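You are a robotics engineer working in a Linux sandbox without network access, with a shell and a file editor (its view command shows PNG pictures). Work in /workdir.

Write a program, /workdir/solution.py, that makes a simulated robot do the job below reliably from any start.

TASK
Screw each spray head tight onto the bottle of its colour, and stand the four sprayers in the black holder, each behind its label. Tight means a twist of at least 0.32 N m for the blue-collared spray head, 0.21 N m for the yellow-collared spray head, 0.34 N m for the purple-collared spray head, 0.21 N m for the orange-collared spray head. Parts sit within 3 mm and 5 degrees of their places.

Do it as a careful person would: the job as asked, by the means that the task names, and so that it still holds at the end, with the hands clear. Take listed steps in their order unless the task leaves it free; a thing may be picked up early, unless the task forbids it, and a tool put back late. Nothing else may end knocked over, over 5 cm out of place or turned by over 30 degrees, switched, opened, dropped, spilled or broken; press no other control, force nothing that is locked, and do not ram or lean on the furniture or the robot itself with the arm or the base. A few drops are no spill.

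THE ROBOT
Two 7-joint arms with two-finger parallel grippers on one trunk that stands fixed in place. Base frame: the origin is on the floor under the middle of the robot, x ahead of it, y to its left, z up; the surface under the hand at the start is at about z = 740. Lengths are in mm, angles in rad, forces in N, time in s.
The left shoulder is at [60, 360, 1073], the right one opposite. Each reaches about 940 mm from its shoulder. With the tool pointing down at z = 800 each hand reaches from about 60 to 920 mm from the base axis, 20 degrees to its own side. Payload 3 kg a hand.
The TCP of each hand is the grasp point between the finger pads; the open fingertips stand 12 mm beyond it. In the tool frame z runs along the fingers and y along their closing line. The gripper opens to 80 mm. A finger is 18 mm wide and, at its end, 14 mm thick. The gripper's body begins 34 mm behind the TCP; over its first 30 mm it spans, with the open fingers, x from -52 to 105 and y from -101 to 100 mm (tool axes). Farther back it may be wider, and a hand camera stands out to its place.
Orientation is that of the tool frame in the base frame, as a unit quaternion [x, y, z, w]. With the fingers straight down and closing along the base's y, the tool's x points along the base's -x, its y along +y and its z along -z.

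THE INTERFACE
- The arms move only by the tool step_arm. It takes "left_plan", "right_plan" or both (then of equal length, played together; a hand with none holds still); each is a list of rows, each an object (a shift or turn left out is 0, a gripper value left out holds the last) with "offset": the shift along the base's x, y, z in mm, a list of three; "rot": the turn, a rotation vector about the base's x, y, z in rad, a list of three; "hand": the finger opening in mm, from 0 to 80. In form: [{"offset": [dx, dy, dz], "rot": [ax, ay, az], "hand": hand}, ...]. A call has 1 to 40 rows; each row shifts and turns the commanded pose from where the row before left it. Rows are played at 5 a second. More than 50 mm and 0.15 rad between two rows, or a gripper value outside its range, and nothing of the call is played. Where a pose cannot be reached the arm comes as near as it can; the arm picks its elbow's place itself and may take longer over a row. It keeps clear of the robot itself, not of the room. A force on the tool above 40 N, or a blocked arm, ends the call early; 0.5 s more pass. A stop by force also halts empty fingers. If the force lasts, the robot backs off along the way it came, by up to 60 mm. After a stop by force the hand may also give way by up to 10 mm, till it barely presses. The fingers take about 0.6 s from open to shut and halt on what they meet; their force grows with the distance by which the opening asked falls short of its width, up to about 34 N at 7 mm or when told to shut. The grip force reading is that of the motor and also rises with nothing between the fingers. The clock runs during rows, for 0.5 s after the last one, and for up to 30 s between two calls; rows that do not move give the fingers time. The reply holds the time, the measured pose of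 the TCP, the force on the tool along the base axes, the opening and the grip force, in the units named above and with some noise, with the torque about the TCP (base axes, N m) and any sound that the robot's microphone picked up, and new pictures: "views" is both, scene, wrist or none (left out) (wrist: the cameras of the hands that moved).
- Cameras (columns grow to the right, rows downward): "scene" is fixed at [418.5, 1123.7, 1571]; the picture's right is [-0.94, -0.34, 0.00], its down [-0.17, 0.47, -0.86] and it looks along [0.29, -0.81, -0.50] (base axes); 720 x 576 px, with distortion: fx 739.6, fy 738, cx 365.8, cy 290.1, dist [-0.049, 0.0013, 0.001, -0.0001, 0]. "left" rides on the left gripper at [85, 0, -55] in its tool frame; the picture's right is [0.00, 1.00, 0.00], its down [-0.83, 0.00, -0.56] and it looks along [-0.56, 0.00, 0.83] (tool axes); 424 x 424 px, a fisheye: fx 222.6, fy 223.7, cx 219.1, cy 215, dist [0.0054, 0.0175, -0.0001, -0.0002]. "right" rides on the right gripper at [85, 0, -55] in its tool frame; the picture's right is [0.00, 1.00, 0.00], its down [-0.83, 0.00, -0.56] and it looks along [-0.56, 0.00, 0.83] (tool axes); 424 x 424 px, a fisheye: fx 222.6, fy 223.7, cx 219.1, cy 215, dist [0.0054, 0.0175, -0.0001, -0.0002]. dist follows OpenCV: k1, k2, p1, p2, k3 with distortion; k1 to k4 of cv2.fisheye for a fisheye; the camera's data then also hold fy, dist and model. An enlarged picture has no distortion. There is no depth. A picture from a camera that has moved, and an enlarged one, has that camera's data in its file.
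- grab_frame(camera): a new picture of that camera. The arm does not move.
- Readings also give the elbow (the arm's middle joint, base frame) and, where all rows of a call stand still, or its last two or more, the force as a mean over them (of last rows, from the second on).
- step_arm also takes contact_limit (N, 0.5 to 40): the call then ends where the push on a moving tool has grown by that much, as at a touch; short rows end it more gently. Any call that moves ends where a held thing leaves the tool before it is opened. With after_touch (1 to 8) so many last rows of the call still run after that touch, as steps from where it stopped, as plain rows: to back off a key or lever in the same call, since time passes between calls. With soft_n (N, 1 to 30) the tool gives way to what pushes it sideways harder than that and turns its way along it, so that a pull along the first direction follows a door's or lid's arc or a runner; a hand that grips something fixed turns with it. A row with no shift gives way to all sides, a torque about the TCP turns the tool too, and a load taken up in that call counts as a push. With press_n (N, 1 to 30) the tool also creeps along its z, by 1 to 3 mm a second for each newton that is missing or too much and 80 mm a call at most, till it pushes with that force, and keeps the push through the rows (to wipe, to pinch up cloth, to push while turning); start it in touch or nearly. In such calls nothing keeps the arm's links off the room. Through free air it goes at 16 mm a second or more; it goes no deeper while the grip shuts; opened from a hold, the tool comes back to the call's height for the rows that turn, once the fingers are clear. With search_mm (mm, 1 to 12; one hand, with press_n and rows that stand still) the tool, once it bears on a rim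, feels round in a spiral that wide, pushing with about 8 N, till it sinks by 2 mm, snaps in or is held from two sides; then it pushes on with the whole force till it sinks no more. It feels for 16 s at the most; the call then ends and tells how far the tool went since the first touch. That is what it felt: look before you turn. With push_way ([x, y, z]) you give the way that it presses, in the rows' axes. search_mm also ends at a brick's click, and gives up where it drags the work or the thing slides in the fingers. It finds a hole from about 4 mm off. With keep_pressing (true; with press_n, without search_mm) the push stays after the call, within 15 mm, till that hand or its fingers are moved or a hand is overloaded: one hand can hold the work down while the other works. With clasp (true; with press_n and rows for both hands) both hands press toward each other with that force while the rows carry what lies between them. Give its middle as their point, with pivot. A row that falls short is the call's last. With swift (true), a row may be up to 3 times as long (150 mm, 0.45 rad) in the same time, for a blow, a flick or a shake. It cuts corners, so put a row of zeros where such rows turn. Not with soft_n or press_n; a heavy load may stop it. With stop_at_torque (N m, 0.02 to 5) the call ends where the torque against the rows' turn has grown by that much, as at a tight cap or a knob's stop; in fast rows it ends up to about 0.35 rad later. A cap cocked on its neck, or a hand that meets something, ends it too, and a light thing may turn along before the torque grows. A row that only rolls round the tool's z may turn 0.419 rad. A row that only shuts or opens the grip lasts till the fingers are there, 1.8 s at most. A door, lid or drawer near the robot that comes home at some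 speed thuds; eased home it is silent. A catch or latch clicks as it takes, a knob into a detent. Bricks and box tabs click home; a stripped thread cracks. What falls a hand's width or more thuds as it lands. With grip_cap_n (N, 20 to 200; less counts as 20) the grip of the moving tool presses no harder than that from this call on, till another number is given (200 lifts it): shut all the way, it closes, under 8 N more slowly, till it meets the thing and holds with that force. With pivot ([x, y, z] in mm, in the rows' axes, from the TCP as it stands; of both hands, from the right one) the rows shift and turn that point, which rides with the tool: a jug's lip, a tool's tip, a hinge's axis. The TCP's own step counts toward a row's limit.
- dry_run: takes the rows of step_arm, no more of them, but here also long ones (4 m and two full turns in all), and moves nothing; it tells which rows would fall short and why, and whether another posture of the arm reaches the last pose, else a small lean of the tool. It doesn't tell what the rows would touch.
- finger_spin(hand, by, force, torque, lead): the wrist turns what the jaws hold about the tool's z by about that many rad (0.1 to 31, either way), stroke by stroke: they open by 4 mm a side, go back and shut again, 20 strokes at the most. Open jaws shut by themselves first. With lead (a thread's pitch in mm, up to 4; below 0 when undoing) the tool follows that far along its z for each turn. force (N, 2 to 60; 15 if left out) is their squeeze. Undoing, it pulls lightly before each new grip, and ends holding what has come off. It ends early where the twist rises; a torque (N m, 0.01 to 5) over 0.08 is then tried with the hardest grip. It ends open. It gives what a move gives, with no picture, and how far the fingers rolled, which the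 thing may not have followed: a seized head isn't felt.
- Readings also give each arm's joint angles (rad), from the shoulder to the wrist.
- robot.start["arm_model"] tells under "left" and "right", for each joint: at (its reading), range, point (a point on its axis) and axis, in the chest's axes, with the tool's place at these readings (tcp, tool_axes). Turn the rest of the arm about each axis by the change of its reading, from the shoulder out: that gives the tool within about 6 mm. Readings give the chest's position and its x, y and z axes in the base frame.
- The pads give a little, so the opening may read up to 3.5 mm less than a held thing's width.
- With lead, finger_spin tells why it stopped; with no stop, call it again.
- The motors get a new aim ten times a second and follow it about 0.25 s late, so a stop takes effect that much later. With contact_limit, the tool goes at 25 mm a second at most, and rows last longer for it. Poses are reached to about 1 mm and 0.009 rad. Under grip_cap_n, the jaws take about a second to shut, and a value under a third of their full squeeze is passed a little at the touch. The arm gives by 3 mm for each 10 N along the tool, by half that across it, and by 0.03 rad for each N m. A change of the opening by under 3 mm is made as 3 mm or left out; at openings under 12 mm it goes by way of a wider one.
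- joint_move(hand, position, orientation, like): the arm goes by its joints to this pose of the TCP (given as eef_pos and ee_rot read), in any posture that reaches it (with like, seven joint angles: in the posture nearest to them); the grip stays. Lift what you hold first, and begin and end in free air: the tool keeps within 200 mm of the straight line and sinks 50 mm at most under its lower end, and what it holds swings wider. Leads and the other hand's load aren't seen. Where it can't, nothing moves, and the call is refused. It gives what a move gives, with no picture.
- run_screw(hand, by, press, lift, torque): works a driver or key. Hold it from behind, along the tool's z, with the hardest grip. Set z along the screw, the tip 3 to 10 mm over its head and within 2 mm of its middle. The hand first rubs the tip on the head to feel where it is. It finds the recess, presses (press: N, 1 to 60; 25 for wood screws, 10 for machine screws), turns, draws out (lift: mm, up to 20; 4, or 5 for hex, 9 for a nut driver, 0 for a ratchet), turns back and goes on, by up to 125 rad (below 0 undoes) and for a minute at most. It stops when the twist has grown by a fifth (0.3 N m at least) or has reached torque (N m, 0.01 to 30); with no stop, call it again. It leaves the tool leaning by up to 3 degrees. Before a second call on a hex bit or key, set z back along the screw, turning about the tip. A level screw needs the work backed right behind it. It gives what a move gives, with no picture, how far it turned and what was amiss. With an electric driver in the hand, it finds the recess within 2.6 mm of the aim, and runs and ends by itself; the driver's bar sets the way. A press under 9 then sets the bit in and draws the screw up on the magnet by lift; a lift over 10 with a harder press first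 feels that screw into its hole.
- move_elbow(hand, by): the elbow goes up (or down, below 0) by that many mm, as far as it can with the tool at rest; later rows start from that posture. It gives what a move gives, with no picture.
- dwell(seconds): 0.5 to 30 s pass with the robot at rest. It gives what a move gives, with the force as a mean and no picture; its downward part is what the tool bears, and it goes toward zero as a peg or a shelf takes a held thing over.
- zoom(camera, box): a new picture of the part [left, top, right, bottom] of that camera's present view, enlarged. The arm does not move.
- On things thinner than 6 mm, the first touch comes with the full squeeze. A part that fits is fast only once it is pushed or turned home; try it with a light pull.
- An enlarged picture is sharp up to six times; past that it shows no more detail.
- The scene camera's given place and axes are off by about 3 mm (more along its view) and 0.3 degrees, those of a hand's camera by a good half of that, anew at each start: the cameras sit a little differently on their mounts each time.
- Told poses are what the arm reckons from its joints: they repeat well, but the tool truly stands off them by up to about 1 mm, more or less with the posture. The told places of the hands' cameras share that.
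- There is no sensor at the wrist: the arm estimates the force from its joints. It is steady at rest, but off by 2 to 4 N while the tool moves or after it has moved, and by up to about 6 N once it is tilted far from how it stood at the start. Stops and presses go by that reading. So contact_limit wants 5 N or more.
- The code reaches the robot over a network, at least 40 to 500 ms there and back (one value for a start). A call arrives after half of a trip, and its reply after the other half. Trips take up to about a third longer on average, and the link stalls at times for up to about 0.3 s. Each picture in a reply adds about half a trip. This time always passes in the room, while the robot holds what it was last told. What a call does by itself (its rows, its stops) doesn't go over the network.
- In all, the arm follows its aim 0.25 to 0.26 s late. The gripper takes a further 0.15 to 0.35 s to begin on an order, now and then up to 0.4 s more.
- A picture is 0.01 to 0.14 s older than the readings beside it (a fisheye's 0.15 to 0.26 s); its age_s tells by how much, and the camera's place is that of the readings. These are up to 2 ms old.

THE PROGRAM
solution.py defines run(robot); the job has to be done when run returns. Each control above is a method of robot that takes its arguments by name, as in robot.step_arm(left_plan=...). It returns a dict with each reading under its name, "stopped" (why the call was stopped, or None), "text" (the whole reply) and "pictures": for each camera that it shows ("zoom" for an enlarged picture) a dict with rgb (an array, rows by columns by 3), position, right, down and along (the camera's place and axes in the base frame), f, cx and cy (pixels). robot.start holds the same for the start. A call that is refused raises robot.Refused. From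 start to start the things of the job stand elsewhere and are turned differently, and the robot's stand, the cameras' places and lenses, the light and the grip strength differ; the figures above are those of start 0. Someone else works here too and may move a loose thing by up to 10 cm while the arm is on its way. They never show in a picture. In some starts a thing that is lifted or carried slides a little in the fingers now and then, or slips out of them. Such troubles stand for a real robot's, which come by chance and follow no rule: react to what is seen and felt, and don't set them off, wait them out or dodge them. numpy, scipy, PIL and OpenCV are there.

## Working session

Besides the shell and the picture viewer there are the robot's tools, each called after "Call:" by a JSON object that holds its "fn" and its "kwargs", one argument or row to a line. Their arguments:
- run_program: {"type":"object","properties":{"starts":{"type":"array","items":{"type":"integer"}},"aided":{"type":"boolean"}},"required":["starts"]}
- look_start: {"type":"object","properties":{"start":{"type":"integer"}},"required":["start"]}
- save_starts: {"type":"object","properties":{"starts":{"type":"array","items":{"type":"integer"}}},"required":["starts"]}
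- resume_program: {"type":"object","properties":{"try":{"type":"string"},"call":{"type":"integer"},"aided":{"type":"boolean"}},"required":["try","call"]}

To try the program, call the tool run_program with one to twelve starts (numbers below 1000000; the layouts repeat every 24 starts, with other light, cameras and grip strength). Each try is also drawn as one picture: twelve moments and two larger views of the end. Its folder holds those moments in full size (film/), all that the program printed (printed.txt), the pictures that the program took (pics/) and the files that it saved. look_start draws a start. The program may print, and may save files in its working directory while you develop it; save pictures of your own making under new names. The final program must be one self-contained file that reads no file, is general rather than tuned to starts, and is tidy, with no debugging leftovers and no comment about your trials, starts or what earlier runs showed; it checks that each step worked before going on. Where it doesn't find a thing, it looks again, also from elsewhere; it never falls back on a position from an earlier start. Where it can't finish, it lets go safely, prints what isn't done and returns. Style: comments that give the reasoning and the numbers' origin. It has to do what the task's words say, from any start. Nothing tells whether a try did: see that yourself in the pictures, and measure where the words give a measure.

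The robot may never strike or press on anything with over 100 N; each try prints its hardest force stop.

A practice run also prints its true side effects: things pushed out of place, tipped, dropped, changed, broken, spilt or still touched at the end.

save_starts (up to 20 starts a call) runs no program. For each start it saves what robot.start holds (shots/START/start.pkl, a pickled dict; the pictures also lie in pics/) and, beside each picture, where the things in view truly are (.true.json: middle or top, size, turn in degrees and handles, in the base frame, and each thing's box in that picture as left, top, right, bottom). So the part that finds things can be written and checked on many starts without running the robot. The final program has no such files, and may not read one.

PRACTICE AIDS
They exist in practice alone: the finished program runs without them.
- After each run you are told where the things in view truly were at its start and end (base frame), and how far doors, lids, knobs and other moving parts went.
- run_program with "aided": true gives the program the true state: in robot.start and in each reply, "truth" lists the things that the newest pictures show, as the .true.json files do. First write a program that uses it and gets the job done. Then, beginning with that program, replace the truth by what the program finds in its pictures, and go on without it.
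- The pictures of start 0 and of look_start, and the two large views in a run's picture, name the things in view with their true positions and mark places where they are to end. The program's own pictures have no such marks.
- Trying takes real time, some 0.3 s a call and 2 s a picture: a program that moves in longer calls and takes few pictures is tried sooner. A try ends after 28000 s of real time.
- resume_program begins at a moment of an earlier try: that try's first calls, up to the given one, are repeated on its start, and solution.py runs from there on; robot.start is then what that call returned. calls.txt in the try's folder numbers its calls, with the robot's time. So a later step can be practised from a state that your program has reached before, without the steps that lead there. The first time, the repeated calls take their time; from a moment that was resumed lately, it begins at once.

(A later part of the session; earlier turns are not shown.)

```bash
cd /workdir && cat src/40_planning.py; cat build.sh; cat dev/debug.py; cat dev/lib.py; cat dev/s.sh
```

```text
# ---------------------------------------------------------------------------------------------
# Reaching and keeping clear
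# ---------------------------------------------------------------------------------------------

class Kinematics:
    """One arm, from the robot's own model of it. Works on whole stacks of poses at once."""

    def __init__(self, start, hand):
        model = start["arm_model"][hand]
        chest, self.tool = np.eye(4), np.eye(4)
        chest[:3] = np.c_[np.transpose(start["chest axes"]), start["chest position"]]
        self.tool[:3] = np.c_[np.transpose(model["tool_axes"]), model["tcp"]]
        self.tool = chest @ self.tool
        self.points = apply(chest, model["point"])
        self.axes = np.array(model["axis"]) @ chest[:3, :3].T
        self.at = np.array(model["at"])
        self.low, self.high = np.array(model["range"]).T
        self.low[3] = 0.55  # the elbow's offset makes the arm straight at 0.47 rad already
        self.bulge = -75 * OUTWARD[hand]  # the forearm curves round the inner side of the wrist's hinge

    def forward(self, joints):
        """The tool's poses, and a point on each joint's axis and its direction."""
        pose = np.tile(np.eye(4), (len(joints), 1, 1))
        points, axes = np.empty((2, len(joints), 7, 3))
        for i, (point, axis) in enumerate(zip(self.points, self.axes)):
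            points[:, i], axes[:, i] = pose[:, :3, :3] @ point + place(pose), pose[:, :3, :3] @ axis
            swing = Rotation.from_rotvec(np.outer(joints[:, i] - self.at[i], axis)).as_matrix()
            pose[:, :3, :3] = pose[:, :3, :3] @ swing
            pose[:, :3, 3] = points[:, i] - pose[:, :3, :3] @ point
        return pose @ self.tool, points, axes

    def solve(self, poses):
        """Elbow-up joint angles, and their slack (rad) to the nearest limit; -1 if out of reach."""
        poses = np.reshape(poses, (-1, 4, 4))
        joints = np.tile([0, 0.2, 0, 1.9, 0, 1.0, 0], (len(poses), 1))
        wrist = place(poses) - 200 * poses[:, :3, 2] - self.points[0]
        joints[:, 0] = np.arctan2(wrist[:, 1], wrist[:, 0])
        rest = Rotation.from_matrix((inverse(self.forward(joints)[0]) @ poses)[:, :3, :3]).as_quat()
        joints[:, 6] = 2 * np.arctan2(rest[:, 2], rest[:, 3])
        scale = np.array([1 / 300] * 3 + [1] * 3)  # 300 mm weigh as much as one radian
        for step in range(30):
            now, points, axes = self.forward(joints)
            error = difference(now, poses) * scale
            transposed = np.concatenate([np.cross(axes, place(now)[:, None] - points), axes], 2) * scale
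            jacobian = np.swapaxes(transposed, 1, 2)
            # The spare joint is spent on staying away from the limits, with the elbow up.
            wish = 0.4 * (np.exp(3 * (self.low - joints)) - np.exp(3 * (joints - self.high)))
            wish[:, 2] -= 0.1 * joints[:, 2]
            wish[:, 6] = 0
            wish = wish[..., None] * (step < 24)
            change = (wish + transposed @ np.linalg.solve(jacobian @ transposed + 2e-3 * np.eye(6),
                                                          error[..., None] - jacobian @ wish))[..., 0]
            joints += change / np.maximum(1, abs(change).max(1, keepdims=True) / 0.4)
            joints[:, :6] = np.clip(joints, self.low, self.high)[:, :6]
        middle = (self.low[6] + self.high[6]) / 2
        joints[:, 6] = middle + wrap(joints[:, 6] - middle)
        slack = np.minimum(joints - self.low, self.high - joints).min(1)
        return joints, np.where(length(error) < 0.01, slack, -1.0)

    def reaches(self, pose):
        return self.solve(pose)[1][0] > -1

    def forearm(self, joints):
        """The middles of balls of FOREARM_RADIUS that cover the forearm and the wrist's hinge."""
        _, points, axes = self.forward(np.atleast_2d(joints))
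        elbow, wrist = points[:, 3], points[:, 4]
        return np.vstack([wrist + share * (elbow - wrist) + side * (1 - share) * self.bulge * axes[:, 5]
                          for share in np.linspace(0, 1, 8) for side in (0, 0.5, 1)])

    def links(self, joints):
        """Upper arm, forearm and wrist as parts in the base frame."""
        _, (points,), (axes,) = self.forward(np.atleast_2d(joints))
        points[5] += self.bulge * axes[5]
        ball = lathed([(FOREARM_RADIUS * np.sin(a), FOREARM_RADIUS * np.cos(a)) for a in (-1.2, -0.4, 0.4, 1.2)],
                      sides=8).corners
        # The arm is a third thicker at the shoulder and the elbow than at the wrist.
        return [Part(np.vstack([points[i] + (1.35 if i < 4 else 1.1) * ball for i in ends]))
                for ends in ((1, 2, 3), (3, 4, 5), (4, 6))]


FOREARM_RADIUS = 55.0
AMPLE = 40.0  # gaps beyond this many mm are not worked out


class Obstacles:
    """Things as they stand now, ready for measuring gaps."""

    def __init__(self, things):
        self.entries = []
        for thing in things:
            corners = apply(thing.pose, list(itertools.product(*zip(*thing.bounds()))))
            self.entries.append((corners.min(0), corners.max(0), inverse(thing.pose), thing.parts))

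    def gap(self, points, radius=0.0):
        """The least gap between the things and balls round these points."""
        nearest = AMPLE + radius
        if not len(points):
            return AMPLE
        columns = np.ascontiguousarray(points.T)
        least, most = columns.min(1), columns.max(1)
        for low, high, back, parts in self.entries:
            reach = max(nearest, 0)
            if (least > high + reach).any() or (most < low - reach).any():
                continue
            local = back[:3, :3] @ within(columns, low - reach, high + reach) + back[:3, 3:]
            for part in parts if local.size else ():
                near = within(local, part.low - max(nearest, 0), part.high + max(nearest, 0))
                if near.size:
                    nearest = min(nearest, part.distance(near.T).min())
        return nearest - radius


def within(columns, low, high):
    return columns[:, ((columns > low[:, None]) & (columns < high[:, None])).all(0)]


@lru_cache(maxsize=None)
def hand_skin(hand, opening):
    return Thing(hand, hand_parts(hand, opening)).skin(5)


class Leg:
    """The ways from one pose of a hand to another, turning one way round.

    roll is the last joint's angle at the start; clouds are the skins of the hand and of its load,
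    if any, in the tool frame. A state is the place of the load (or else of the tool), how much of
    the turn is done, and a further turn for wriggling out of a corner. All are in mm: turns count
    by how far they swing a point LEVER mm out.
    """

    LEVER = 150.0

    def __init__(self, arm, roll, start, goal, long_way, clouds, obstacles):
        self.arm, self.roll, self.start, self.clouds, self.obstacles = arm, roll, start, clouds, obstacles
        self.pivot = clouds[1].mean(0) if clouds[1:] else np.zeros(3)
        quaternion = Rotation.from_rotvec(difference(start, goal)[3:]).as_quat()
        self.yaw = wrap(2 * np.arctan2(quaternion[2], quaternion[3]))
        self.tilt = difference(start, turn(z=-self.yaw) @ goal)[3:]
        self.yaw -= long_way * np.copysign(2 * np.pi, self.yaw)
        self.swing = self.LEVER * (abs(self.yaw) + length(self.tilt)) + 1e-6
        self.ends = np.array([[*apply(start, self.pivot), 0, 0, 0, 0],
                              [*apply(goal, self.pivot), self.swing, 0, 0, 0]])
        self.end_gaps = np.array([self.gaps(end) for end in self.ends])
        self.forward = np.r_[goal[:3, 2], np.zeros(4)]
        self.forearm_gap = obstacles.gap(arm.forearm(arm.solve([start, goal])[0]), FOREARM_RADIUS)

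    def pose(self, state):
        share = state[3] / self.swing
        extra, yaw, tilt = motion([[0, 0, 0, *state[4:] / self.LEVER], [0, 0, 0, 0, 0, share * self.yaw],
                                   [0, 0, 0, *share * self.tilt]])
        pose = extra @ yaw @ tilt @ self.start
        pose[:3, 3] = state[:3] - pose[:3, :3] @ self.pivot
        return pose

    def gaps(self, state):
        pose = self.pose(state)
        return np.array([self.obstacles.gap(apply(pose, cloud)) for cloud in self.clouds])

    def advance(self, state, target, margin):
        """The farthest free state on the straight way from state to target."""
        step = 3.0
        while length(target - state) > 1e-6:
            ahead = state + min(1, step / length(target - state)) * (target - state)
            gaps = self.gaps(ahead)
            # The ends are as tight as they are; the full margin is asked for only away from them.
            away = np.maximum(length(self.ends - ahead) - 10, 0)[:, None]
            if (gaps < np.minimum(margin, (self.end_gaps - 1 + 0.15 * away).min(0))).any():
                return state
            state, step = ahead, max(3, 0.7 * gaps.min())
        return target

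    def free(self, states, margin):
        return all(self.advance(a, b, margin) is b for a, b in zip(states, states[1:]))

    def overrun(self, joints):
        """How far the wrist, rolling on from where it is, is past its stops in each of these postures."""
        rolls = np.unwrap([self.roll, *joints[:, 6]])[1:]
        return np.maximum(self.arm.low[6] - rolls, rolls - self.arm.high[6]).clip(0)

    def postures(self, states):
        return self.arm.solve(sum(self.stretches(states), [self.start]))

    def turnable(self):
        return self.overrun(self.postures(self.ends)[0])[-1] < 0.2

    def workable(self, states, margin):
        """Whether the arm can go through the states, with its forearm clear.

        The forearm gets a wider margin than the hand, as the robot picks the elbow's place itself.
        """
        joints, slack = self.postures(states)
        overrun = self.overrun(joints)
        return ((slack[1:] > -1).all() and overrun.max() < overrun[0] + 0.1
                and self.obstacles.gap(self.arm.forearm(joints[1:]), FOREARM_RADIUS)
                > min(3 * margin - 5, self.forearm_gap - 3))

    def over(self, first, rise, run_in=0):
        """From a state up, across at rise over the higher end, down, and fingers first to the goal."""
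        last = self.ends[1] - run_in * self.forward
        raised = np.array([first, last])
        raised[:, 2] = raised[:, 2].max() + rise
        return [first, raised[0], raised[1], last, self.ends[1]]

    def detour(self, opening, finishes, spread, margin, rounds):
        """Go on from the opening states in random strides until one of finishes(state) is free.

        Returns all states of that way, or None.
        """
        paths, visits, cells = [opening], [0], set()
        for _ in range(rounds):
            # Each cell is entered once, and the least tried goes next: that drives the search outward.
            index = np.argmin(visits + 3 * RANDOM.random(len(visits)))
            visits[index] += 1
            stride = spread * RANDOM.normal(size=7) * (RANDOM.random(7) < 0.6)
            path = paths[index] + [self.advance(paths[index][-1], paths[index][-1] + stride, margin)]
            cell = tuple(np.round(path[-1] / [10, 10, 10, 80, 40, 40, 50]))
            if cell in cells or path[-1] is path[-2] or not self.workable(path, margin):
                continue
            cells.add(cell)
            paths.append(path)
            visits.append(0)
            for finish in finishes(path[-1]):
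                if self.free(finish, margin) and self.workable(path + finish, margin):
                    short = opening[:-1] + self.shortened(path[len(opening) - 1:], margin)
                    return (short if self.workable(short + finish, margin) else path) + finish
        return None

    def shortened(self, states, margin):
        if len(states) < 3:
            return states
        jump = next(i for i in range(len(states) - 1, 0, -1)
                    if i == 1 or self.free([states[0], states[i]], margin))
        return states[:1] + self.shortened(states[jump:], margin)

    def stretches(self, states):
        """For each straight stretch, poses along it that are near enough to be joined by lines."""
        return [[self.pose(state) for state in np.linspace(a, b, int(length(b - a) / 40) + 2)[1:]]
                for a, b in zip(states, states[1:]) if length(b - a) > 0.01]

    def ways(self, keep_low):
        """Free ways, each as its stretches and its margin in mm, the roomiest first."""
        start, goal = self.ends
        # A bottle that is let slip from low down stays on its foot.
        for rise in (0, 35) if keep_low else ():
            states = _, first, last, _, _ = self.over(start, rise)
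            if self.free([start, first], 4) and self.free([last, goal], 4):
                if not (self.free([first, last], 10) and self.workable(states, 10)):
                    states = self.detour([start, first], lambda state, last=last: [[state, last]],
                                         [70, 70, 0, 50, 0, 0, 0], 10, 100)
                if states:
                    yield self.stretches(states + [goal]), 10
        for margin in (25, 12, 4):
            for states in (self.over(start, 0), [start, goal], *self.high_ways(start),
                           *[self.over(start, 0, run_in) for run_in in (40, 80, 120)]):
                if self.free(states, margin) and self.workable(states, margin):
                    yield self.stretches(states), margin

    def high_ways(self, first):
        return [self.over(first, rise) for rise in (50, 120, 220)]

    def wriggle(self, margin):
        """A way out of a corner, if one is found; for when no plain way is free."""
        start = self.ends[0]
        if self.free(self.high_ways(start)[0][2:], margin):  # or else it is the goal that is hemmed in
            states = self.detour([start], self.high_ways, [25, 25, 20, 25, 15, 15, 50], margin, 600)
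            if states:
                yield self.stretches(states), margin
#!/bin/bash
cd /workdir
if [ "$1" = final ]; then cat src/*.py > solution.py; else cat src/*.py dev/debug.py $2 > solution.py; echo "MAX_TROUBLES=${1:-2}" >> solution.py; fi
python3 -m py_compile solution.py && wc -l solution.py


# ---- development instrumentation (not part of the final program) ----
import pickle, time, traceback
_LOG = open('trace.txt', 'w'); _S = dict(truth={}, n=0, job=None, views=None, t0=time.time(), troubles=0)
def _p(*a): print(*a, file=_LOG, flush=True)
def _d(T): return 'None' if T is None else f'({T[0,3]:.1f},{T[1,3]:.1f},{T[2,3]-TABLE:.1f}) a{heading(T)/DEG:.0f} l{lean(T)/DEG:.1f}'
def _err(t):
    if t.pose is None or ' ' not in t.name: return ''
    c, kind = t.name.split(); o = ''
    for k, n, m in (('bottle', c + ' bottle', (0, 0, PROFILES[c][-1][0] / 2)), ('head', c + '-collared spray head', (16.7, 0, -28 + getattr(t, 'collar', 0)))):
        tr = _S['truth'].get(n)
        if tr and kind in (k, 'sprayer'): o += f" e{k[0]}{np.round(apply(t.pose, m) - tr['centre'], 1).tolist()} y{tr.get('yaw'):.0f} t{tr.get('tilt')}".replace(', ', ',')
    return o
def _draw(view, things, others):
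    im = np.clip(view.rgb[:, :, ::-1] * 190, 0, 255).astype(np.uint8).copy()
    for t in things:
        for tint in {p.tint for p in t.parts}:
            if t.pose is None: continue
            P, N = outline(t, tint, view, others)
            for u in view.project(P) if len(P) else (): cv2.circle(im, tuple(np.round(u * 16).astype(int)), 10, (0, 255, 0) if tint else (0, 0, 255), -1, cv2.LINE_AA, 4)
    return cv2.resize(im, None, fx=424 / im.shape[0], fy=424 / im.shape[0], interpolation=cv2.INTER_AREA)
_MOVES = []
class _Robot:
    def __init__(s, r): s.r = r; s.start = r.start; s.Refused = r.Refused; s.calls = 0
    def __getattr__(s, n):
        def f(**k):
            r = getattr(s.r, n)(**k); s.calls += 1
            if n in ('step_arm', 'joint_move', 'move_elbow'): _MOVES.append((s.calls, n, k, {a: b for a, b in r.items() if a.startswith(HANDS) or a in ('stopped', 'time_s')}))
            for t in r.get('truth') or []: _S['truth'][t['name']] = t
            if n == 'dry_run':
                if 'fall short' in r['text']: _p('      dry:', r['text'][:230].replace('\n', ' '))
            elif 'left_eef_pos' in r:
                for l in r['text'].split('\n'):
                    if not l.startswith(('left_', 'right_', 'time_s', 'chest', 'pictures', 'right joints allow', 'left joints allow')) and 'changed by as much' not in l and 'stops so far' not in l: _p('      |', l[:200])
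            return r
        return f
def _wrap(cls, name, after=None, before=None):
    g = getattr(cls, name)
    def f(self, *a, **k):
        if before: before(self, *a, **k)
        t = time.process_time(); r = g(self, *a, **k)
        if after: after(self, r, *a, **k)
        if time.process_time() - t > 8 and name in ('travel', 'choose', 'plan_next'): _p(f'      slow {name} {time.process_time() - t:.0f}s')
        return r
    setattr(cls, name, f)
def _now(): j = _S['job']; return f"[{j.hands.state['time_s']:.0f}s c{j.cell.robot.calls}]"
def _h(hand): h = _S['job'].hands; s = h.state; return f"{hand[0]} {np.round(place(h.pose(hand)) - [0, 0, TABLE], 1).tolist()} w{h.opening(hand)} F{s[hand + '_contact_force']}".replace(', ', ',')
_fit = fit
def fit(doubts, views, others, reach=10.0):
    r = _fit(doubts, views, others, reach); _S['views'] = views; _S['share'] = r; return r
_View = View.__init__
def _vi(s, picture, white, *a): _View(s, picture, white, *a); s.args = (picture, white, *a)
View.__init__ = _vi
def _snap(tag, things):
    cell = _S['job'].cell; _S['n'] += 1; V = _S['views']
    if V:
        cv2.imwrite(f"v{_S['n']:03d}.jpg", np.hstack([_draw(v, things, cell.in_sight()) for v in V]))
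        pickle.dump(dict(white={k: v.tolist() for k, v in cell.white.items()}, corr={k: v.tolist() for k, v in cell.corrections.items()}, tight=[t.name for t in cell.loose if getattr(t, 'tight', 0)], views=[v.args for v in V], doubts=[v.doubt for v in V], things=[t.name for t in things], poses={t.name: t.pose for t in cell.in_sight()}, collars={t.name: t.collar for t in cell.loose if hasattr(t, 'collar')}, state={k: v for k, v in cell.hands.state.items() if k not in ('pictures', 'truth')}, truth=dict(_S['truth']), loads={h: l[0].name for h, l in cell.hands.loads.items()}), open(f"v{_S['n']:03d}.pkl", 'wb'))
    _p(f"   v{_S['n']} c{cell.robot.calls} {tag}", ' | '.join(f"{t.name} {_d(t.pose)} q{_S['share'].get(t, 0):.2f}{_err(t)}" for t in things))
_measure = Handler.measure
def _m(self, hand, things, *a, **k):
    try: _measure(self, hand, things, *a, **k)
    finally: _snap(hand[0], things)
Handler.measure = _m
_wrap(Cell, 'find', lambda s, r, t, v: _snap(f'find {r}', [t]))
_wrap(Cell, 'calibrate', lambda s, r, h: _p('   calib', h, r, s.corrections[h].round(2).tolist(), round(float(list(_S['share'].values())[0]), 2)))
_wrap(Cell, 'find_rack', lambda s, r: _p('   rack', _d(s.rack.pose), 'holder', _d(s.holder.pose), s.labels))
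_wrap(Handler, 'close_in', lambda s, r, h, t, g: _p('   grip', t.name, _h(h), f'tilt {180 - lean(s.hands.pose(h)) / DEG:.0f}', s.hands.joints(h).round(1).tolist()))
_wrap(Hands, 'lower', lambda s, r, h, d: _p('   lower', r, _h(h), _d(s.load(h).pose) if s.load(h) else ''))
_wrap(Hands, 'play', lambda s, r, h, rows, **k: 'press_n' in k and _p('   press', len(rows), _h(h), _err(s.load(h)) if s.load(h) else ''))
_wrap(Job, 'twist', lambda s, r: _p(f"      tw {r:.2f} r{s.hands.state['right_ft_torque'][2]} l{s.hands.state['left_ft_torque'][2]} w{s.hands.opening('right')} {s.hands.opening('left')} F{s.hands.state['right_contact_force']}", [t.get('yaw') for n, t in _S['truth'].items() if s.hands.load('right') and s.hands.load('right').colour in n and 'trig' not in n]))
for _n in ('survey', 'fetch', 'mount', 'screw', 'shelve', 'back_off'): _wrap(Job, _n, before=lambda s, *a, _n=_n, **k: _p(_now(), _n, *[getattr(x, 'name', x) for x in a]))
_wrap(Job, 'shelve', lambda s, r, t: _p(f'   DONE {t.name} off {s.off_centre(t):.2f}'))
_wrap(Job, 'still_centred', lambda s, r, t: _p(f'   FINAL {t.name} off {s.off_centre(t):.2f}'))
_wrap(Cell, 'travel'); _wrap(Handler, 'choose'); _wrap(Job, 'plan_next')
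_wrap(Handler, 'transfer', before=lambda s, t, *a: _p(_now(), 'transfer', t.name))
def _ti(s, *a):
    Exception.__init__(s, *a); _S['troubles'] += 1
    _p(_now(), 'TROUBLE', *a, '<', ' '.join(f.name for f in traceback.extract_stack()[-9:-1] if f.name not in ('f', '_m')))
    if _S['troubles'] > MAX_TROUBLES: raise KeyboardInterrupt
Trouble.__init__ = _ti
def run(robot):
    r = _Robot(robot)
    if '_R' in globals(): r.start = dict(r.start, pictures={c: robot.grab_frame(camera=c)['pictures'][c] for c in (*HANDS, 'scene')})
    for t in r.start.get('truth') or []: _S['truth'][t['name']] = t
    _S['job'] = Job(r)
    if '_R' in globals(): _restore(_S['job'])
    try: _main(_S['job']) if '_main' in globals() else _S['job'].run()
    except KeyboardInterrupt: pass
    except Exception: _p(traceback.format_exc()); print('CRASH')
    pickle.dump(_MOVES, open('moves.pkl', 'wb'))
    _p(_now(), f"end real {time.time() - _S['t0']:.0f}s cpu {time.process_time():.0f}s")
_wrap(Hands, 'unwind', lambda s, r, h: abs(s.joints(h) - _S['j']).max() > 0.01 and _p('   unwind', _h(h), _S['j'].round(1).tolist(), s.joints(h).round(1).tolist()), lambda s, h: _S.update(j=s.joints(h)))
import sys,glob,pickle,json,time
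sys.path.insert(0,'/workdir');sys.path.insert(0,'/workdir/dev')
for _f in sorted(glob.glob('/workdir/src/*.py')): exec(compile(open(_f).read(),_f,'exec'))
from rect import hs,vs
np.set_printoptions(precision=2,suppress=True,linewidth=160)
def rpose(st,h):
    T=np.eye(4);T[:3,:3]=Rotation.from_quat(st[h+'_ee_rot']).as_matrix();T[:3,3]=st[h+'_eef_pos'];return T
def draw(view,things,others=(),k=1.5,white=False,edges=False):
    im=np.clip(view.rgb[:,:,::-1]*190,0,255).astype(np.uint8);im=cv2.resize(im,None,fx=k,fy=k,interpolation=cv2.INTER_CUBIC)
    def dots(P,c):
        for u in (view.project(P)+.5)*k-.5:
            if np.isfinite(u).all() and abs(u).max()<5000: cv2.circle(im,tuple(np.round(u*16).astype(int)),12,c,-1,cv2.LINE_AA,4)
    for t in things:
        for tint in {p.tint for p in t.parts}:
            if tint is None and not white: continue
            P,N=outline(t,tint,view,others)
            if len(P):
                dots(P,(0,255,0) if tint else (0,0,255))
                if edges and tint:
                    o,_=find_edges(view,tint,P,N,3);dots(P+N*o[:,None],(255,0,255))
    return im
def desc(T):
    return f'({T[0,3]:.1f},{T[1,3]:.1f},{T[2,3]:.1f}) head {heading(T)/DEG:.1f} lean {lean(T)/DEG:.1f}'
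def table_white(pic):
    v=View(pic,np.ones(3),0,0,1)
    g=np.array([(x,y,TABLE) for x in range(480,860,10) for y in range(-260,100,10)]);u=v.project(g);u=u[v.contains(u)]
    c=sample(v.rgb,u[None])[0];m=c.min(1);return np.median(c[m>=np.percentile(m,60)],0)
def logviews(path):
    L=pickle.load(open(path+'/log.pkl','rb'));W={};C={}
    n=int(path.split('start')[-1]);s=pickle.load(open(f'/workdir/shots/{n}/start.pkl','rb'))
    for c in('left','right','scene'):
        W[c]=table_white(s['pictures'][c])
        if c!='scene':
            T=rpose(s,c);t=Thing('p',PAD_PARTS,T);fit({t:(T,[5,5,5,1e-4,1e-4,1e-4])},[View(s['pictures'][c],W[c],c,0,1e-3)],[],4);C[c]=-place(inverse(T)@t.pose)
    out=[]
    for e in L:
        c=[k for k in W if e['tag'].startswith(k)][0]
        cor=0 if c=='scene' else rpose(e['st'],c)[:3,:3]@C[c]
        v=View(e['pic'],W[c],c,(c,tuple(np.round(np.array(e['pic']['position'])/10))),8 if c=='scene' else .4,cor)
        v.hands=[Thing(h,finger_parts(round(e['st'][h+'_grip_width']))+HAND_PARTS,rpose(e['st'],h)) for h in HANDS];v.e=e
        out.append(v)
    return out
def rectv(v,F,ur,vr,s=8,grid=5):
    us=np.arange(ur[0],ur[1],1/s);ws=np.arange(vr[1],vr[0],-1/s);uu,vv=np.meshgrid(us,ws)
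    P=apply(F,np.c_[uu.ravel(),0*uu.ravel(),vv.ravel()])
    im=np.clip(sample(v.rgb,v.project(P).reshape(*uu.shape,2))[:,:,::-1]*200,0,255).astype(np.uint8).copy();o=im.copy()
    U=range(int(np.ceil(ur[0]/grid))*grid,ur[1],grid);Vv=range(int(np.ceil(vr[0]/grid))*grid,vr[1],grid)
    for u in U: c=int(round((u-ur[0])*s));cv2.line(o,(c,0),(c,9999),(0,160,0),1)
    for w in Vv: c=int(round((vr[1]-w)*s));cv2.line(o,(0,c),(9999,c),(0,160,0),1)
    im=cv2.addWeighted(im,.7,o,.3,0)
    for u in U: cv2.putText(im,str(u),(int((u-ur[0])*s)+1,12),0,.38,(0,0,255),1)
    for w in Vv: cv2.putText(im,str(w),(0,int((vr[1]-w)*s)-1),0,.38,(0,0,255),1)
    return im
def resid(things,views,others,reach=2.0):
    tot=[];w=[]
    for v in views:
        for t in things:
            for tint in {p.tint for p in t.parts if p.tint}:
                P,N=outline(t,tint,v,list(others)+v.hands)
                if len(P): o,px=find_edges(v,tint,P,N,reach);tot+=list(np.minimum(abs(np.nan_to_num(o,nan=1.5)),1.5));w+=list(1/(.3+px))
    return np.average(tot,weights=w)
def descend(f,x,steps=(.8,.4,.2),between=None):
    x=np.array(x,float)
    for s in steps:
        if between: between(x)
        b=f(x)
        for i in range(len(x)):
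            for d in(s,-s):
                ok=False
                while True:
                    y=x.copy();y[i]+=d;c=f(y)
                    if c<b-1e-4: x,b,ok=y,c,True
                    else: break
                if ok: break
        print(s,round(b,3),x.round(1).tolist(),flush=True)
    return x
def loadv(path):
    d=pickle.load(open(path,'rb'));V=[View(*a) for a in d['views']]
    for v,x in zip(V,d['doubts']): v.doubt=x
    T={}
    for n,p in d['poses'].items():
        if n.endswith('-arm'): continue
        if n in HANDS: t=Thing(n,hand_parts(n,round(d['state'][n+'_grip_width'])),p)
        elif n=='holder': t=Thing(n,holder_parts(['orange','purple','yellow','blue']),p)
        elif n=='rack': t=Thing(n,rack_parts(),p)
        else:
            c,k=n.split()
            if k=='sprayer': t=Sprayer(c,p);t.seat(t.height-d['collars'][n])
            else: t=(Head if k=='head' else Bottle)(c);t.pose=p
        T[n]=t
    return d,V,T
def err(t,truth):
    if t.pose is None or ' ' not in t.name: return ''
    c, kind = t.name.split(); o = ''
    for k, n, m in (('bottle', c + ' bottle', (0, 0, PROFILES[c][-1][0] / 2)), ('head', c + '-collared spray head', (16.7, 0, -28 + getattr(t, 'collar', 0)))):
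        tr = truth.get(n)
        if tr and kind in (k, 'sprayer'): o += f" e{k[0]}{np.round(apply(t.pose, m) - tr['centre'], 1).tolist()} y{tr.get('yaw'):.0f} t{tr.get('tilt')}".replace(', ', ',')
    return o
class FakeRobot:
    Refused=KeyError
    def __init__(s,n): s.start=pickle.load(open(f'/workdir/shots/{n%24}/start.pkl','rb'))
def cellv(path):
    d,V,T=loadv(path);c=Cell(FakeRobot(int(path.split('start')[-1].split('/')[0])));c.hands.state=d['state'];c.hands.arms={h:Kinematics(dict(c.robot.start,**{k:d['state'][k] for k in ('chest axes','chest position')}),h) for h in HANDS}
    c.holder=T['holder'];c.room.pose=c.holder.pose;c.labels=['orange','purple','yellow','blue']
    if 'rack' in T: c.rack=T['rack']
    c.loose=[t for n,t in T.items() if ' ' in n]
    for h,n in d['loads'].items(): c.hands.attach(h,T[n])
    return d,V,T,c
def drawq(view,things,others=(),k=1.5):
    im=np.clip(view.rgb[:,:,::-1]*190,0,255).astype(np.uint8);im=cv2.resize(im,None,fx=k,fy=k,interpolation=cv2.INTER_CUBIC)
    for t in things:
        for tint in {p.tint for p in t.parts if p.tint}:
            P,N=outline(t,tint,view,others)
            if not len(P): continue
            o,px=find_edges(view,tint,P,N,1.5);ok=np.nan_to_num(abs(o),nan=99)<1+px
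            for u,g in zip((view.project(P)+.5)*k-.5,ok): cv2.circle(im,tuple(np.round(u*16).astype(int)),14,(0,255,0) if g else (0,0,255),-1,cv2.LINE_AA,4)
    return im
import re
def jobv(path):
    d,V,T,c=cellv(path);j=Job(c.robot);j.cell=c;j.hands=c.hands;j.handler=Handler(c)
    for col in COLOURS:
        if col+' sprayer' in T: j.sprayers[col]=T[col+' sprayer']
        else: j.heads[col]=T.get(col+' head',j.heads[col]);j.bottles[col]=T.get(col+' bottle',j.bottles[col])
    return d,V,T,j
def before(run,c):
    v=[int(m[1]) for l in open(f'/workdir/runs/{run}/trace.txt') if (m:=re.match(r'   v(\d+) c(\d+)',l)) and int(m[2])<=c][-1]
    return jobv(f'/workdir/runs/{run}/v{v:03d}.pkl')
#!/bin/bash
# summary of traces
for r in "$@"; do for d in /workdir/runs/$r*; do echo "== $(basename $d)"; python3 - $d/trace.txt <<'P'
import sys,re
L=open(sys.argv[1]).read().split('\n');o='';st='';n=0
for i,l in enumerate(L):
    m=re.match(r'\[(\d+)s c(\d+)\] (\w+) ?(.*)',l)
    if l.startswith('   lower') and st in('mount','fetch'): n+=1
    if m:
        if st in('mount','fetch') and n: o+=f'(hops{n})'
        st=m[3];n=0
        if st=='TROUBLE': o+=f'\n  !c{m[2]} '+re.sub(r'_run_\w+ |<module> |run ','',m[4])[:150]+' '+(L[i+1][:150].strip() if L[i+1].startswith('   v') else '')+'\n'
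        elif st=='end': o+=f' END {m[1]}s c{m[2]} {m[4]}'
        elif st=='FAULT': o+=f'\n  FAULT c{m[2]} {m[4]}'
        elif st not in('back_off','survey','fetch'): o+=f' {st[:3]}:{m[4][:1]}{m[2]}'
    elif 'DONE' in l or 'FINAL' in l: o+='='+l.split()[-1]
    elif 'find False' in l or 'slow t' in l or 'Error' in l or 'calib' in l and 'False' in l or 'dry:' in l: o+='\n  ?'+l.strip()[:170]+'\n'
print(re.sub(r'\n+','\n',o))
P
done; done
```

```bash
cd /workdir && cat src/30_vision.py
```

```text
# ---------------------------------------------------------------------------------------------
# Seeing
# ---------------------------------------------------------------------------------------------

# Hue (degrees), its half range and the least saturation of each plastic, once the picture is
# balanced on the white table. Yellow and orange stop short of bare wood (hue 34 to 38).
TINTS = {"orange": (16, 14, 0.33), "yellow": (51, 12, 0.33),
         "blue": (222, 18, 0.28), "purple": (274, 24, 0.22)}


def ramp(values, zero, one):
    return np.clip((values - zero) / (one - zero), 0, 1)


class View:
    """A picture and its camera.

    Pictures of one station share the error of their camera's place; doubt is its size in mm.
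    """

    def __init__(self, picture, white, camera, station, doubt, correction=0.0):
        self.camera, self.station, self.doubt = camera, station, doubt
        self.eye = np.array(picture["position"], float) + correction
        self.axes = np.array([picture[name] for name in ("right", "down", "along")], float)
        self.focal = np.array([picture["f"], picture.get("fy", picture["f"])])
        self.centre = np.array([picture["cx"], picture["cy"]])
        self.fisheye = picture.get("model") == "fisheye"
        self.distortion = picture.get("dist")
        self.rgb = cv2.GaussianBlur((picture["rgb"] / white).astype(np.float32), (0, 0), 0.8)
        self.size = np.array(self.rgb.shape[1::-1])
        self.maps = {}

    def project(self, points):
        x, y, z = self.axes @ (np.atleast_2d(points) - self.eye).T
        k = self.distortion
        if self.fisheye:
            radius = np.hypot(x, y) + 1e-9
            angle = np.arctan2(radius, z)
            bent = angle * np.polyval([k[3], k[2], k[1], k[0], 1], np.minimum(angle, 1.6) ** 2)
            a, b = x * bent / radius, y * bent / radius
        else:
            a, b = x / np.maximum(z, 1), y / np.maximum(z, 1)
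            if k is not None:
                square = np.minimum(a * a + b * b, 2)
                scale = np.polyval([k[4], k[1], k[0], 1], square)
                a, b = (a * scale + 2 * k[2] * a * b + k[3] * (square + 2 * a * a),
                        b * scale + 2 * k[3] * a * b + k[2] * (square + 2 * b * b))
        return np.stack([a, b], 1) * self.focal + self.centre

    def contains(self, pixels, border=2):
        inside = ((pixels >= border) & (pixels <= self.size - 1 - border)).all(-1)
        if self.fisheye:  # the lens leaves the corners of the picture black
            inside &= length(pixels - self.centre) < 0.55 * self.size[0]
        return inside

    def evidence(self, tint, faint=False):
        """For each pixel, from 0 to 1, how much it looks like this tint.

        With faint, pale shades count in part, such as the rim of a bottle that the light shines through.
        """
        if (tint, faint) not in self.maps:
            hue, saturation, value = cv2.split(cv2.cvtColor(self.rgb, cv2.COLOR_RGB2HSV))
            if tint == "black":  # black plastic returns at most a quarter of the table's light
                found = ramp(value / max(np.percentile(value, 85), 0.7), 0.44 + 0.2 * faint, 0.28)
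            else:
                middle, spread, least = TINTS[tint]
                strength = (ramp(saturation, 0.3 * least, 2 * least) ** 0.6 if faint else
                            ramp(saturation, least - 0.08, least + 0.08))
                spread += 3 * faint
                found = (ramp(abs((hue - middle + 180) % 360 - 180), spread + 2, spread - 2)
                         * strength * ramp(value, 0.2 - 0.05 * faint, 0.3 - 0.05 * faint))
            self.maps[tint, faint] = found
        return self.maps[tint, faint]


def sample(image, pixels):
    """Bilinear samples of an image at an (n, m, 2) array of pixels."""
    return cv2.remap(image, pixels.astype(np.float32), None, cv2.INTER_LINEAR,
                     borderMode=cv2.BORDER_REPLICATE)


def first_hit(things, eye, points, choose):
    """Part.entry for the nearest of the chosen parts of these things."""
    nearest = np.full(len(points), np.inf)
    for thing in things:
        back = inverse(thing.pose)
        local_eye, local = apply(back, eye), apply(back, points)
        rays = (local - local_eye) / length(local - local_eye)[:, None]
        for part in filter(choose, thing.parts):
            middle = (part.low + part.high) / 2 - local_eye
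            near = middle @ middle - (rays @ middle) ** 2 < length(part.high - part.low) ** 2 / 4
            if near.any():
                entry = part.entry(local_eye, local[near])
                entry[entry == 0] = np.inf  # a camera is not blinded by its own housing
                nearest[near] = np.minimum(nearest[near], entry)
    return nearest


def outline(thing, tint, view, others):
    """Points on the visible outline of a thing's parts of one tint, and their outward normals."""
    points, normals = [], []
    for part in thing.parts:
        if part.tint != tint:
            continue
        corners = apply(thing.pose, part.corners)
        # The hull is taken on a plane that faces the part, where straight edges stay straight.
        rays = corners - view.eye
        basis = np.linalg.svd(rays.mean(0)[None])[2]
        flat = 1000 * (rays @ basis[1:].T) / abs(rays @ basis[0])[:, None]
        ring = corners[cv2.convexHull(flat.astype(np.float32), returnPoints=False).ravel()]
        edges = np.roll(ring, -1, 0) - ring
        across = np.cross(edges, ring - view.eye)
        run = np.r_[0, np.cumsum(length(across) / length(ring - view.eye))]
        index = np.interp(np.arange(1, run[-1], 2.0), run, np.arange(len(run)))
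        edge = index.astype(int)
        found = ring[edge] + (index - edge)[:, None] * edges[edge]
        normal = across[edge] / length(across[edge])[:, None]
        points.append(found)
        normals.append(normal * np.sign(((found - corners.mean(0)) * normal).sum(1))[:, None])
    points, normals = np.vstack(points), np.vstack(normals)
    keep = view.contains(view.project(points), 5)
    points, normals = points[keep], normals[keep]
    # An edge shows where the tint is in front just inside it, and not there just outside it.
    things = [thing] + [other for other in others if other is not thing]
    three_pixels = 3 * length(points - view.eye)[:, None] / view.focal[0]
    probes = np.vstack([points - three_pixels * normals, points, points + normals])
    same = first_hit(things, view.eye, probes, lambda part: part.tint == tint).reshape(3, -1)
    other = first_hit(things, view.eye, probes, lambda part: part.tint != tint).reshape(3, -1)
    keep = (same[0] < other[0]) & (other[1] > 1) & np.isinf(same[2])
    return points[keep], normals[keep]


def find_edges(view, tint, points, normals, reach):
    """How far outward (mm) the tint ends from each point, nan if not within reach; mm a pixel."""
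    pixels = view.project(points)
    outward = view.project(points + normals) - pixels
    scale = length(outward)
    outward /= scale[:, None]
    span = int(max(3, reach * scale.mean()))
    steps = np.arange(-span - 4, span + 5)
    tinted = sample(view.evidence(tint, True), pixels[:, None] + steps[:, None] * outward[:, None])
    kernel = np.array([[1, 1, 1, 1, 0, -1, -1, -1, -1]], np.float32) / 4
    drop = cv2.filter2D(tinted, -1, kernel)[:, 4:-4]
    steps = steps[4:-4]
    best = (drop * (1 - 0.4 * abs(steps) / span)).argmax(1)
    # Tint is not linear in the light, so the edge is placed by the blend of the raw colours.
    around = steps[best][:, None] + np.arange(-4, 5)
    colours = sample(view.rgb, pixels[:, None] + around[..., None] * outward[:, None])
    inner, outer = colours[:, :2].mean(1, keepdims=True), colours[:, -2:].mean(1, keepdims=True)
    blend = ((colours - outer) * (inner - outer)).sum(2) / (((inner - outer) ** 2).sum(2) + 1e-6)
    offset = (steps[best] + np.clip(blend[:, 1:-1], 0, 1).sum(1) - 3.5) / scale
    return np.where(drop[np.arange(len(best)), best] > 0.25, offset, np.nan), 1 / scale


def fit(doubts, views, others, reach=10.0):
    """Move things until their outlines lie on the edges in the views.

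    doubts maps each thing to (frame, six standard deviations of its pose in that frame). The
    places of the cameras are adjusted along with them, so things that are seen together come out
    right against each other. Returns for each thing the share of its outline that is matched.
    """
    things = list(doubts)
    stations = list({view.station: view.doubt for view in views}.items())
    spread = np.concatenate([doubts[thing][1] for thing in things]
                            + [[doubt] * 3 for _, doubt in stations])
    column = {station: 6 * len(things) + 3 * i for i, (station, _) in enumerate(stations)}
    poses, eyes = [thing.pose for thing in things], [view.eye for view in views]
    state = np.zeros(len(spread))
    for window in np.geomspace(reach, 1.5, 7):
        normal_matrix, gradient = np.diag(spread ** -2.0), -state * spread ** -2.0
        matched, missed = np.zeros((2, len(things)))
        for (i, thing), view in itertools.product(enumerate(things), views):
            frame = doubts[thing][0]
            for tint in sorted({part.tint for part in thing.parts if part.tint}):
                points, normals = outline(thing, tint, view, others)
                if not len(points):
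                    continue
                offset, pixel = find_edges(view, tint, points, normals, window)
                found = np.isfinite(offset)
                offset = np.nan_to_num(offset)
                hits = (found & (abs(offset) < 1 + pixel)).sum()
                matched[i] += hits
                # The scene camera's long line of sight is often crossed by something unknown.
                missed[i] += (len(points) - hits) * (0.25 if view.camera == "scene" else 1)
                # Neighbouring points share their errors, hence the generous 0.7 mm.
                noise = 0.7 + 2 * pixel
                weight = found / noise ** 2 / (1 + (offset / (0.4 * window + pixel)) ** 2) ** 2
                rows = np.zeros((len(points), len(state)))
                lever = points - apply(frame, state[6 * i:6 * i + 3])
                rows[:, 6 * i:6 * i + 3] = normals @ frame[:3, :3]
                rows[:, 6 * i + 3:6 * i + 6] = np.cross(lever, normals) @ frame[:3, :3]
                rows[:, column[view.station]:column[view.station] + 3] = -normals
                normal_matrix += rows.T @ (rows * weight[:, None])
                gradient += rows.T @ (offset * weight)
        state += np.linalg.solve(normal_matrix, gradient)
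        for i, thing in enumerate(things):
            frame = doubts[thing][0]
            thing.pose = frame @ motion(state[6 * i:6 * i + 6]) @ inverse(frame) @ poses[i]
        for view, eye in zip(views, eyes):
            view.eye = eye + state[column[view.station]:column[view.station] + 3]
    for view, eye in zip(views, eyes):
        view.eye = eye
    # The 5 keeps a few stray points from passing as a perfect match.
    return dict(zip(things, matched / (matched + missed + 5)))


def unexplained(view, tint, known):
    """The pixels of a tint that none of the known things accounts for."""
    mask = (view.evidence(tint) > 0.5).astype(np.uint8)
    for thing in known:
        for part in thing.parts:
            corners = apply(thing.pose, part.corners)
            if part.tint == tint and view.contains(view.project(corners)).any():
                hull = cv2.convexHull(np.clip(view.project(corners), -3000, 3000).astype(np.int32))
                rim = (3 + view.doubt) * view.focal[0] / length(corners[0] - view.eye)
                cv2.fillConvexPoly(mask, hull, 0)
                cv2.polylines(mask, [hull], True, 0, int(2 * rim) + 2)
    return mask


def search(thing, rests, views, known, low, high):
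    """Likely poses of a thing between the corners low and high (x, y), the best first.

    rests are its ways of standing or lying, as poses over the base's origin; None stands for any
    way at all. Each point of the room is rated by how near it comes to the thing's tint in all
    views; random poses then climb towards where all of the thing's tinted bulk is rated well.
    """
    tinted = [part for part in thing.parts if part.tint]
    bulk = np.vstack([0.9 * RANDOM.choice(part.corners, 60 // len(tinted))
                      + 0.1 * part.corners.mean(0) for part in tinted])
    origin = np.r_[low, TABLE - 10]
    extent = np.r_[high, TABLE + 210] - origin
    step = (extent.prod() / 4e5) ** (1 / 3)
    shape = (extent / step).astype(int) + 1
    grid = origin + step * np.indices(shape).reshape(3, -1).T
    cap = 15.0  # mm; a view in which the thing is hidden must not outvote the others
    rating = np.zeros(len(grid))
    for view in views:
        away = cv2.distanceTransform(1 - unexplained(view, tinted[0].tint, known), cv2.DIST_L2, 3)
        pixels = view.project(grid)
        column, row = np.clip(pixels + 0.5, 0, view.size - 1).astype(int).T
        miss = np.minimum(away[row, column], 1e3) * length(grid - view.eye) / view.focal[0]
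        miss = np.clip(miss - view.doubt / 2, 0, cap)
        rating += np.where(view.contains(pixels), miss, 0.7 * cap) / len(views)
    rating = np.pad(rating.reshape(shape)[1:-1, 1:-1, 1:-1], 1, constant_values=cap).ravel()

    def cost(poses):
        points = poses[:, :3, :3] @ bulk.T + place(poses)[..., None]
        cells = np.round((np.swapaxes(points, 0, 1) - origin[:, None, None]) / step).astype(int)
        return rating[np.ravel_multi_index(cells, shape, mode="clip")].mean(1)

    results = []
    for rest in rests:
        poses = motion(RANDOM.uniform([*low, 0, 0, 0, -np.pi], [*high, 0, 0, 0, np.pi], (20000, 6)))
        if rest is None:
            rest = motion(np.c_[np.zeros((len(poses), 2)), TABLE + RANDOM.uniform(10, 160, len(poses)),
                                Rotation.from_quat(RANDOM.normal(size=(len(poses), 4))).as_rotvec()])
        poses = poses @ rest
        nudge = [10, 10, 3, 0.06, 0.06, 0.3] if rest.ndim == 2 else [10, 10, 10, 0.3, 0.3, 0.3]
        poses = poses[np.argsort(cost(poses))[:80]]
        for size in np.geomspace(1, 0.1, 10):
            nudges = RANDOM.normal(size=(len(poses), 25, 6)) * nudge * size
            nudges[:, 0] = 0
            trials = advanced(poses[:, None], nudges)
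            costs = cost(trials.reshape(-1, 4, 4)).reshape(len(poses), -1)
            poses = trials[np.arange(len(poses)), costs.argmin(1)]
        # Each way of resting gets its say: the rating alone does not tell them apart well.
        distinct = []
        for value, pose in sorted(zip(costs.min(1), poses), key=lambda result: result[0]):
            if value < 0.8 * cap and all(length(apply(pose, bulk) - apply(other, bulk)).mean() > 25
                                         for _, other in distinct):
                distinct.append((value, pose))
        results += distinct[:2 if rest.ndim == 2 else 6]
    return [pose for _, pose in sorted(results, key=lambda result: result[0])]


def search_holder(views):
    """The pose at which a black bar of the holder's size stands out most from the table."""
    step, best = 5, (-1, None)
    cells = np.stack(np.meshgrid(np.arange(-400, 400, step), np.arange(-800, 800, step), [15],
                                 indexing="ij"), -1)[:, :, 0]
    for angle in np.arange(-24, 25, 4) * DEG:
        frame = shift(680, 0, TABLE) @ turn(z=angle)  # the middle of what the arms reach
        dark, seen = np.zeros((2,) + cells.shape[:2])
        for view in views:
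            pixels = view.project(apply(frame, cells.reshape(-1, 3))).reshape(*cells.shape[:2], 2)
            dark += view.contains(pixels) * sample(view.evidence("black"), pixels)
            seen += view.contains(pixels)
        dark = (dark + 0.1) / (seen + 0.2)
        inner, outer = (cv2.boxFilter(dark, -1, size, normalize=False) for size in ((81, 21), (93, 33)))
        contrast = inner / (81 * 21) - (outer - inner) / (93 * 33 - 81 * 21)
        x, y, _ = cells.reshape(-1, 3)[contrast.argmax()]
        best = max(best, (contrast.max(), frame @ shift(x, y)), key=lambda result: result[0])
    return best[1]


def read_labels(holder_pose, views):
    """The colours of the four labels, or None where they do not show clearly."""
    seen = np.zeros((len(CUP_YS), len(COLOURS)))
    for (i, middle), view in itertools.product(enumerate(CUP_YS), views):
        patch = [(LABEL_X, middle + y, z) for y in range(-36, 37, 4) for z in range(10, 27, 4)]
        pixels = view.project(apply(holder_pose, patch))[None]
        seen[i] += [(sample(view.evidence(colour), pixels) * view.contains(pixels)).mean()
                    for colour in COLOURS]
    ranked = sorted((seen[range(len(CUP_YS)), order].sum(), order)
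                    for order in itertools.permutations(range(len(COLOURS))))
    return [COLOURS[i] for i in ranked[-1][1]] if ranked[-1][0] > ranked[-2][0] + 0.3 else None


def edge_strength(thing, views, others):
    """The mean contrast along a white thing's outline, give or take 3 mm."""
    contrasts = [np.zeros(1)]
    for view in views:
        points, normals = outline(thing, None, view, others)
        if len(points):
            across = points[:, None] + np.arange(-3, 4)[:, None] * normals[:, None]
            colours = sample(view.rgb, view.project(across.reshape(-1, 3)).reshape(-1, 7, 2))
            contrasts.append(np.minimum(np.ptp(colours, axis=1).max(1), 0.12))
    return np.concatenate(contrasts).mean()
```

```bash
cd /workdir && for s in 78 86 91; do echo == $s; grep -n -B6 -A8 "slipped" runs/032_start$s/trace.txt | cut -c1-220 | tail -n 18; done
```

```text
== 78
22-[63s c57] mount yellow
23-[63s c57] fetch yellow head yellow bottle
24-   v12 c64 r yellow head (501.8,-503.9,127.1) a88 l0.1 q0.76 eh[-0.6,-2.1,0.1] y-90 t0
25-   grip yellow head r [501.8,-503.4,178.7] w14.4 F[-0.4,-0.2,0.9] tilt 15 [-0.1, 0.0, -0.3, 2.4, 0.4, 0.8, -2.2]
26-[87s c74] FAULT My (501.9,-464.0,335.0) a105 l0.6
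27-      | heard: thud
28:[89s c75] TROUBLE the yellow head slipped out of the right hand < mount feed travel follow _fplay play
29-[89s c75] back_off
30-[89s c75] survey
31-[89s c75] TROUBLE the right hand finds no way to [ 503. -423. 1105.] < run run survey look_out watch travel
32-[89s c75] back_off
33-[89s c75] survey
34-[89s c75] TROUBLE the right hand finds no way to [ 503. -423. 1105.] < run run survey look_out watch travel
35-[89s c75] back_off
36-[89s c75] survey
== 86
21-[75s c51] mount yellow
22-[75s c51] fetch yellow head yellow bottle
23-   v12 c58 r yellow head (602.9,-302.4,127.2) a86 l0.3 q0.88 eh[0.9,-0.6,0.3] y-90 t0
24-   grip yellow head r [603.0,-302.5,179.1] w14.4 F[-2.1,-1.1,1.7] tilt 0 [-0.0, 0.2, 0.2, 2.2, -0.0, 0.7, -1.4]
25-[105s c66] FAULT My (598.7,-262.4,334.6) a71 l0.3
26-      | heard: thud
27:[108s c67] TROUBLE the yellow head slipped out of the right hand < mount feed travel follow _fplay play
28-[108s c67] back_off
29-[108s c67] survey
30-[108s c67] TROUBLE the right hand finds no way to [ 603. -221. 1106.] < run run survey look_out watch travel
31-[108s c67] back_off
32-[108s c67] survey
33-[108s c67] TROUBLE the right hand finds no way to [ 603. -221. 1106.] < run run survey look_out watch travel
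34-[108s c67] back_off
35-[108s c67] survey
== 91
21-[61s c51] mount yellow
22-[61s c51] fetch yellow head yellow bottle
23-   v12 c58 r yellow head (602.9,-301.3,127.1) a90 l0.5 q0.94 eh[-0.2,0.4,0.2] y-90 t0
24-   grip yellow head r [603.5,-301.3,178.9] w14.4 F[0.5,-0.2,-0.4] tilt 1 [-0.0, 0.2, 0.1, 2.2, -0.0, 0.7, -1.4]
25-[84s c66] FAULT My (599.2,-261.3,334.8) a73 l0.6
26-      | heard: thud, thud
27:[86s c67] TROUBLE the yellow head slipped out of the right hand < mount feed travel follow _fplay play
28-[86s c67] back_off
29-[86s c67] survey
30-[86s c67] TROUBLE the right hand finds no way to [ 605. -221. 1106.] < run run survey look_out watch travel
31-[86s c67] back_off
32-[86s c67] survey
33-[86s c67] TROUBLE the right hand finds no way to [ 605. -221. 1106.] < run run survey look_out watch travel
34-[86s c67] back_off
35-[86s c67] survey
```

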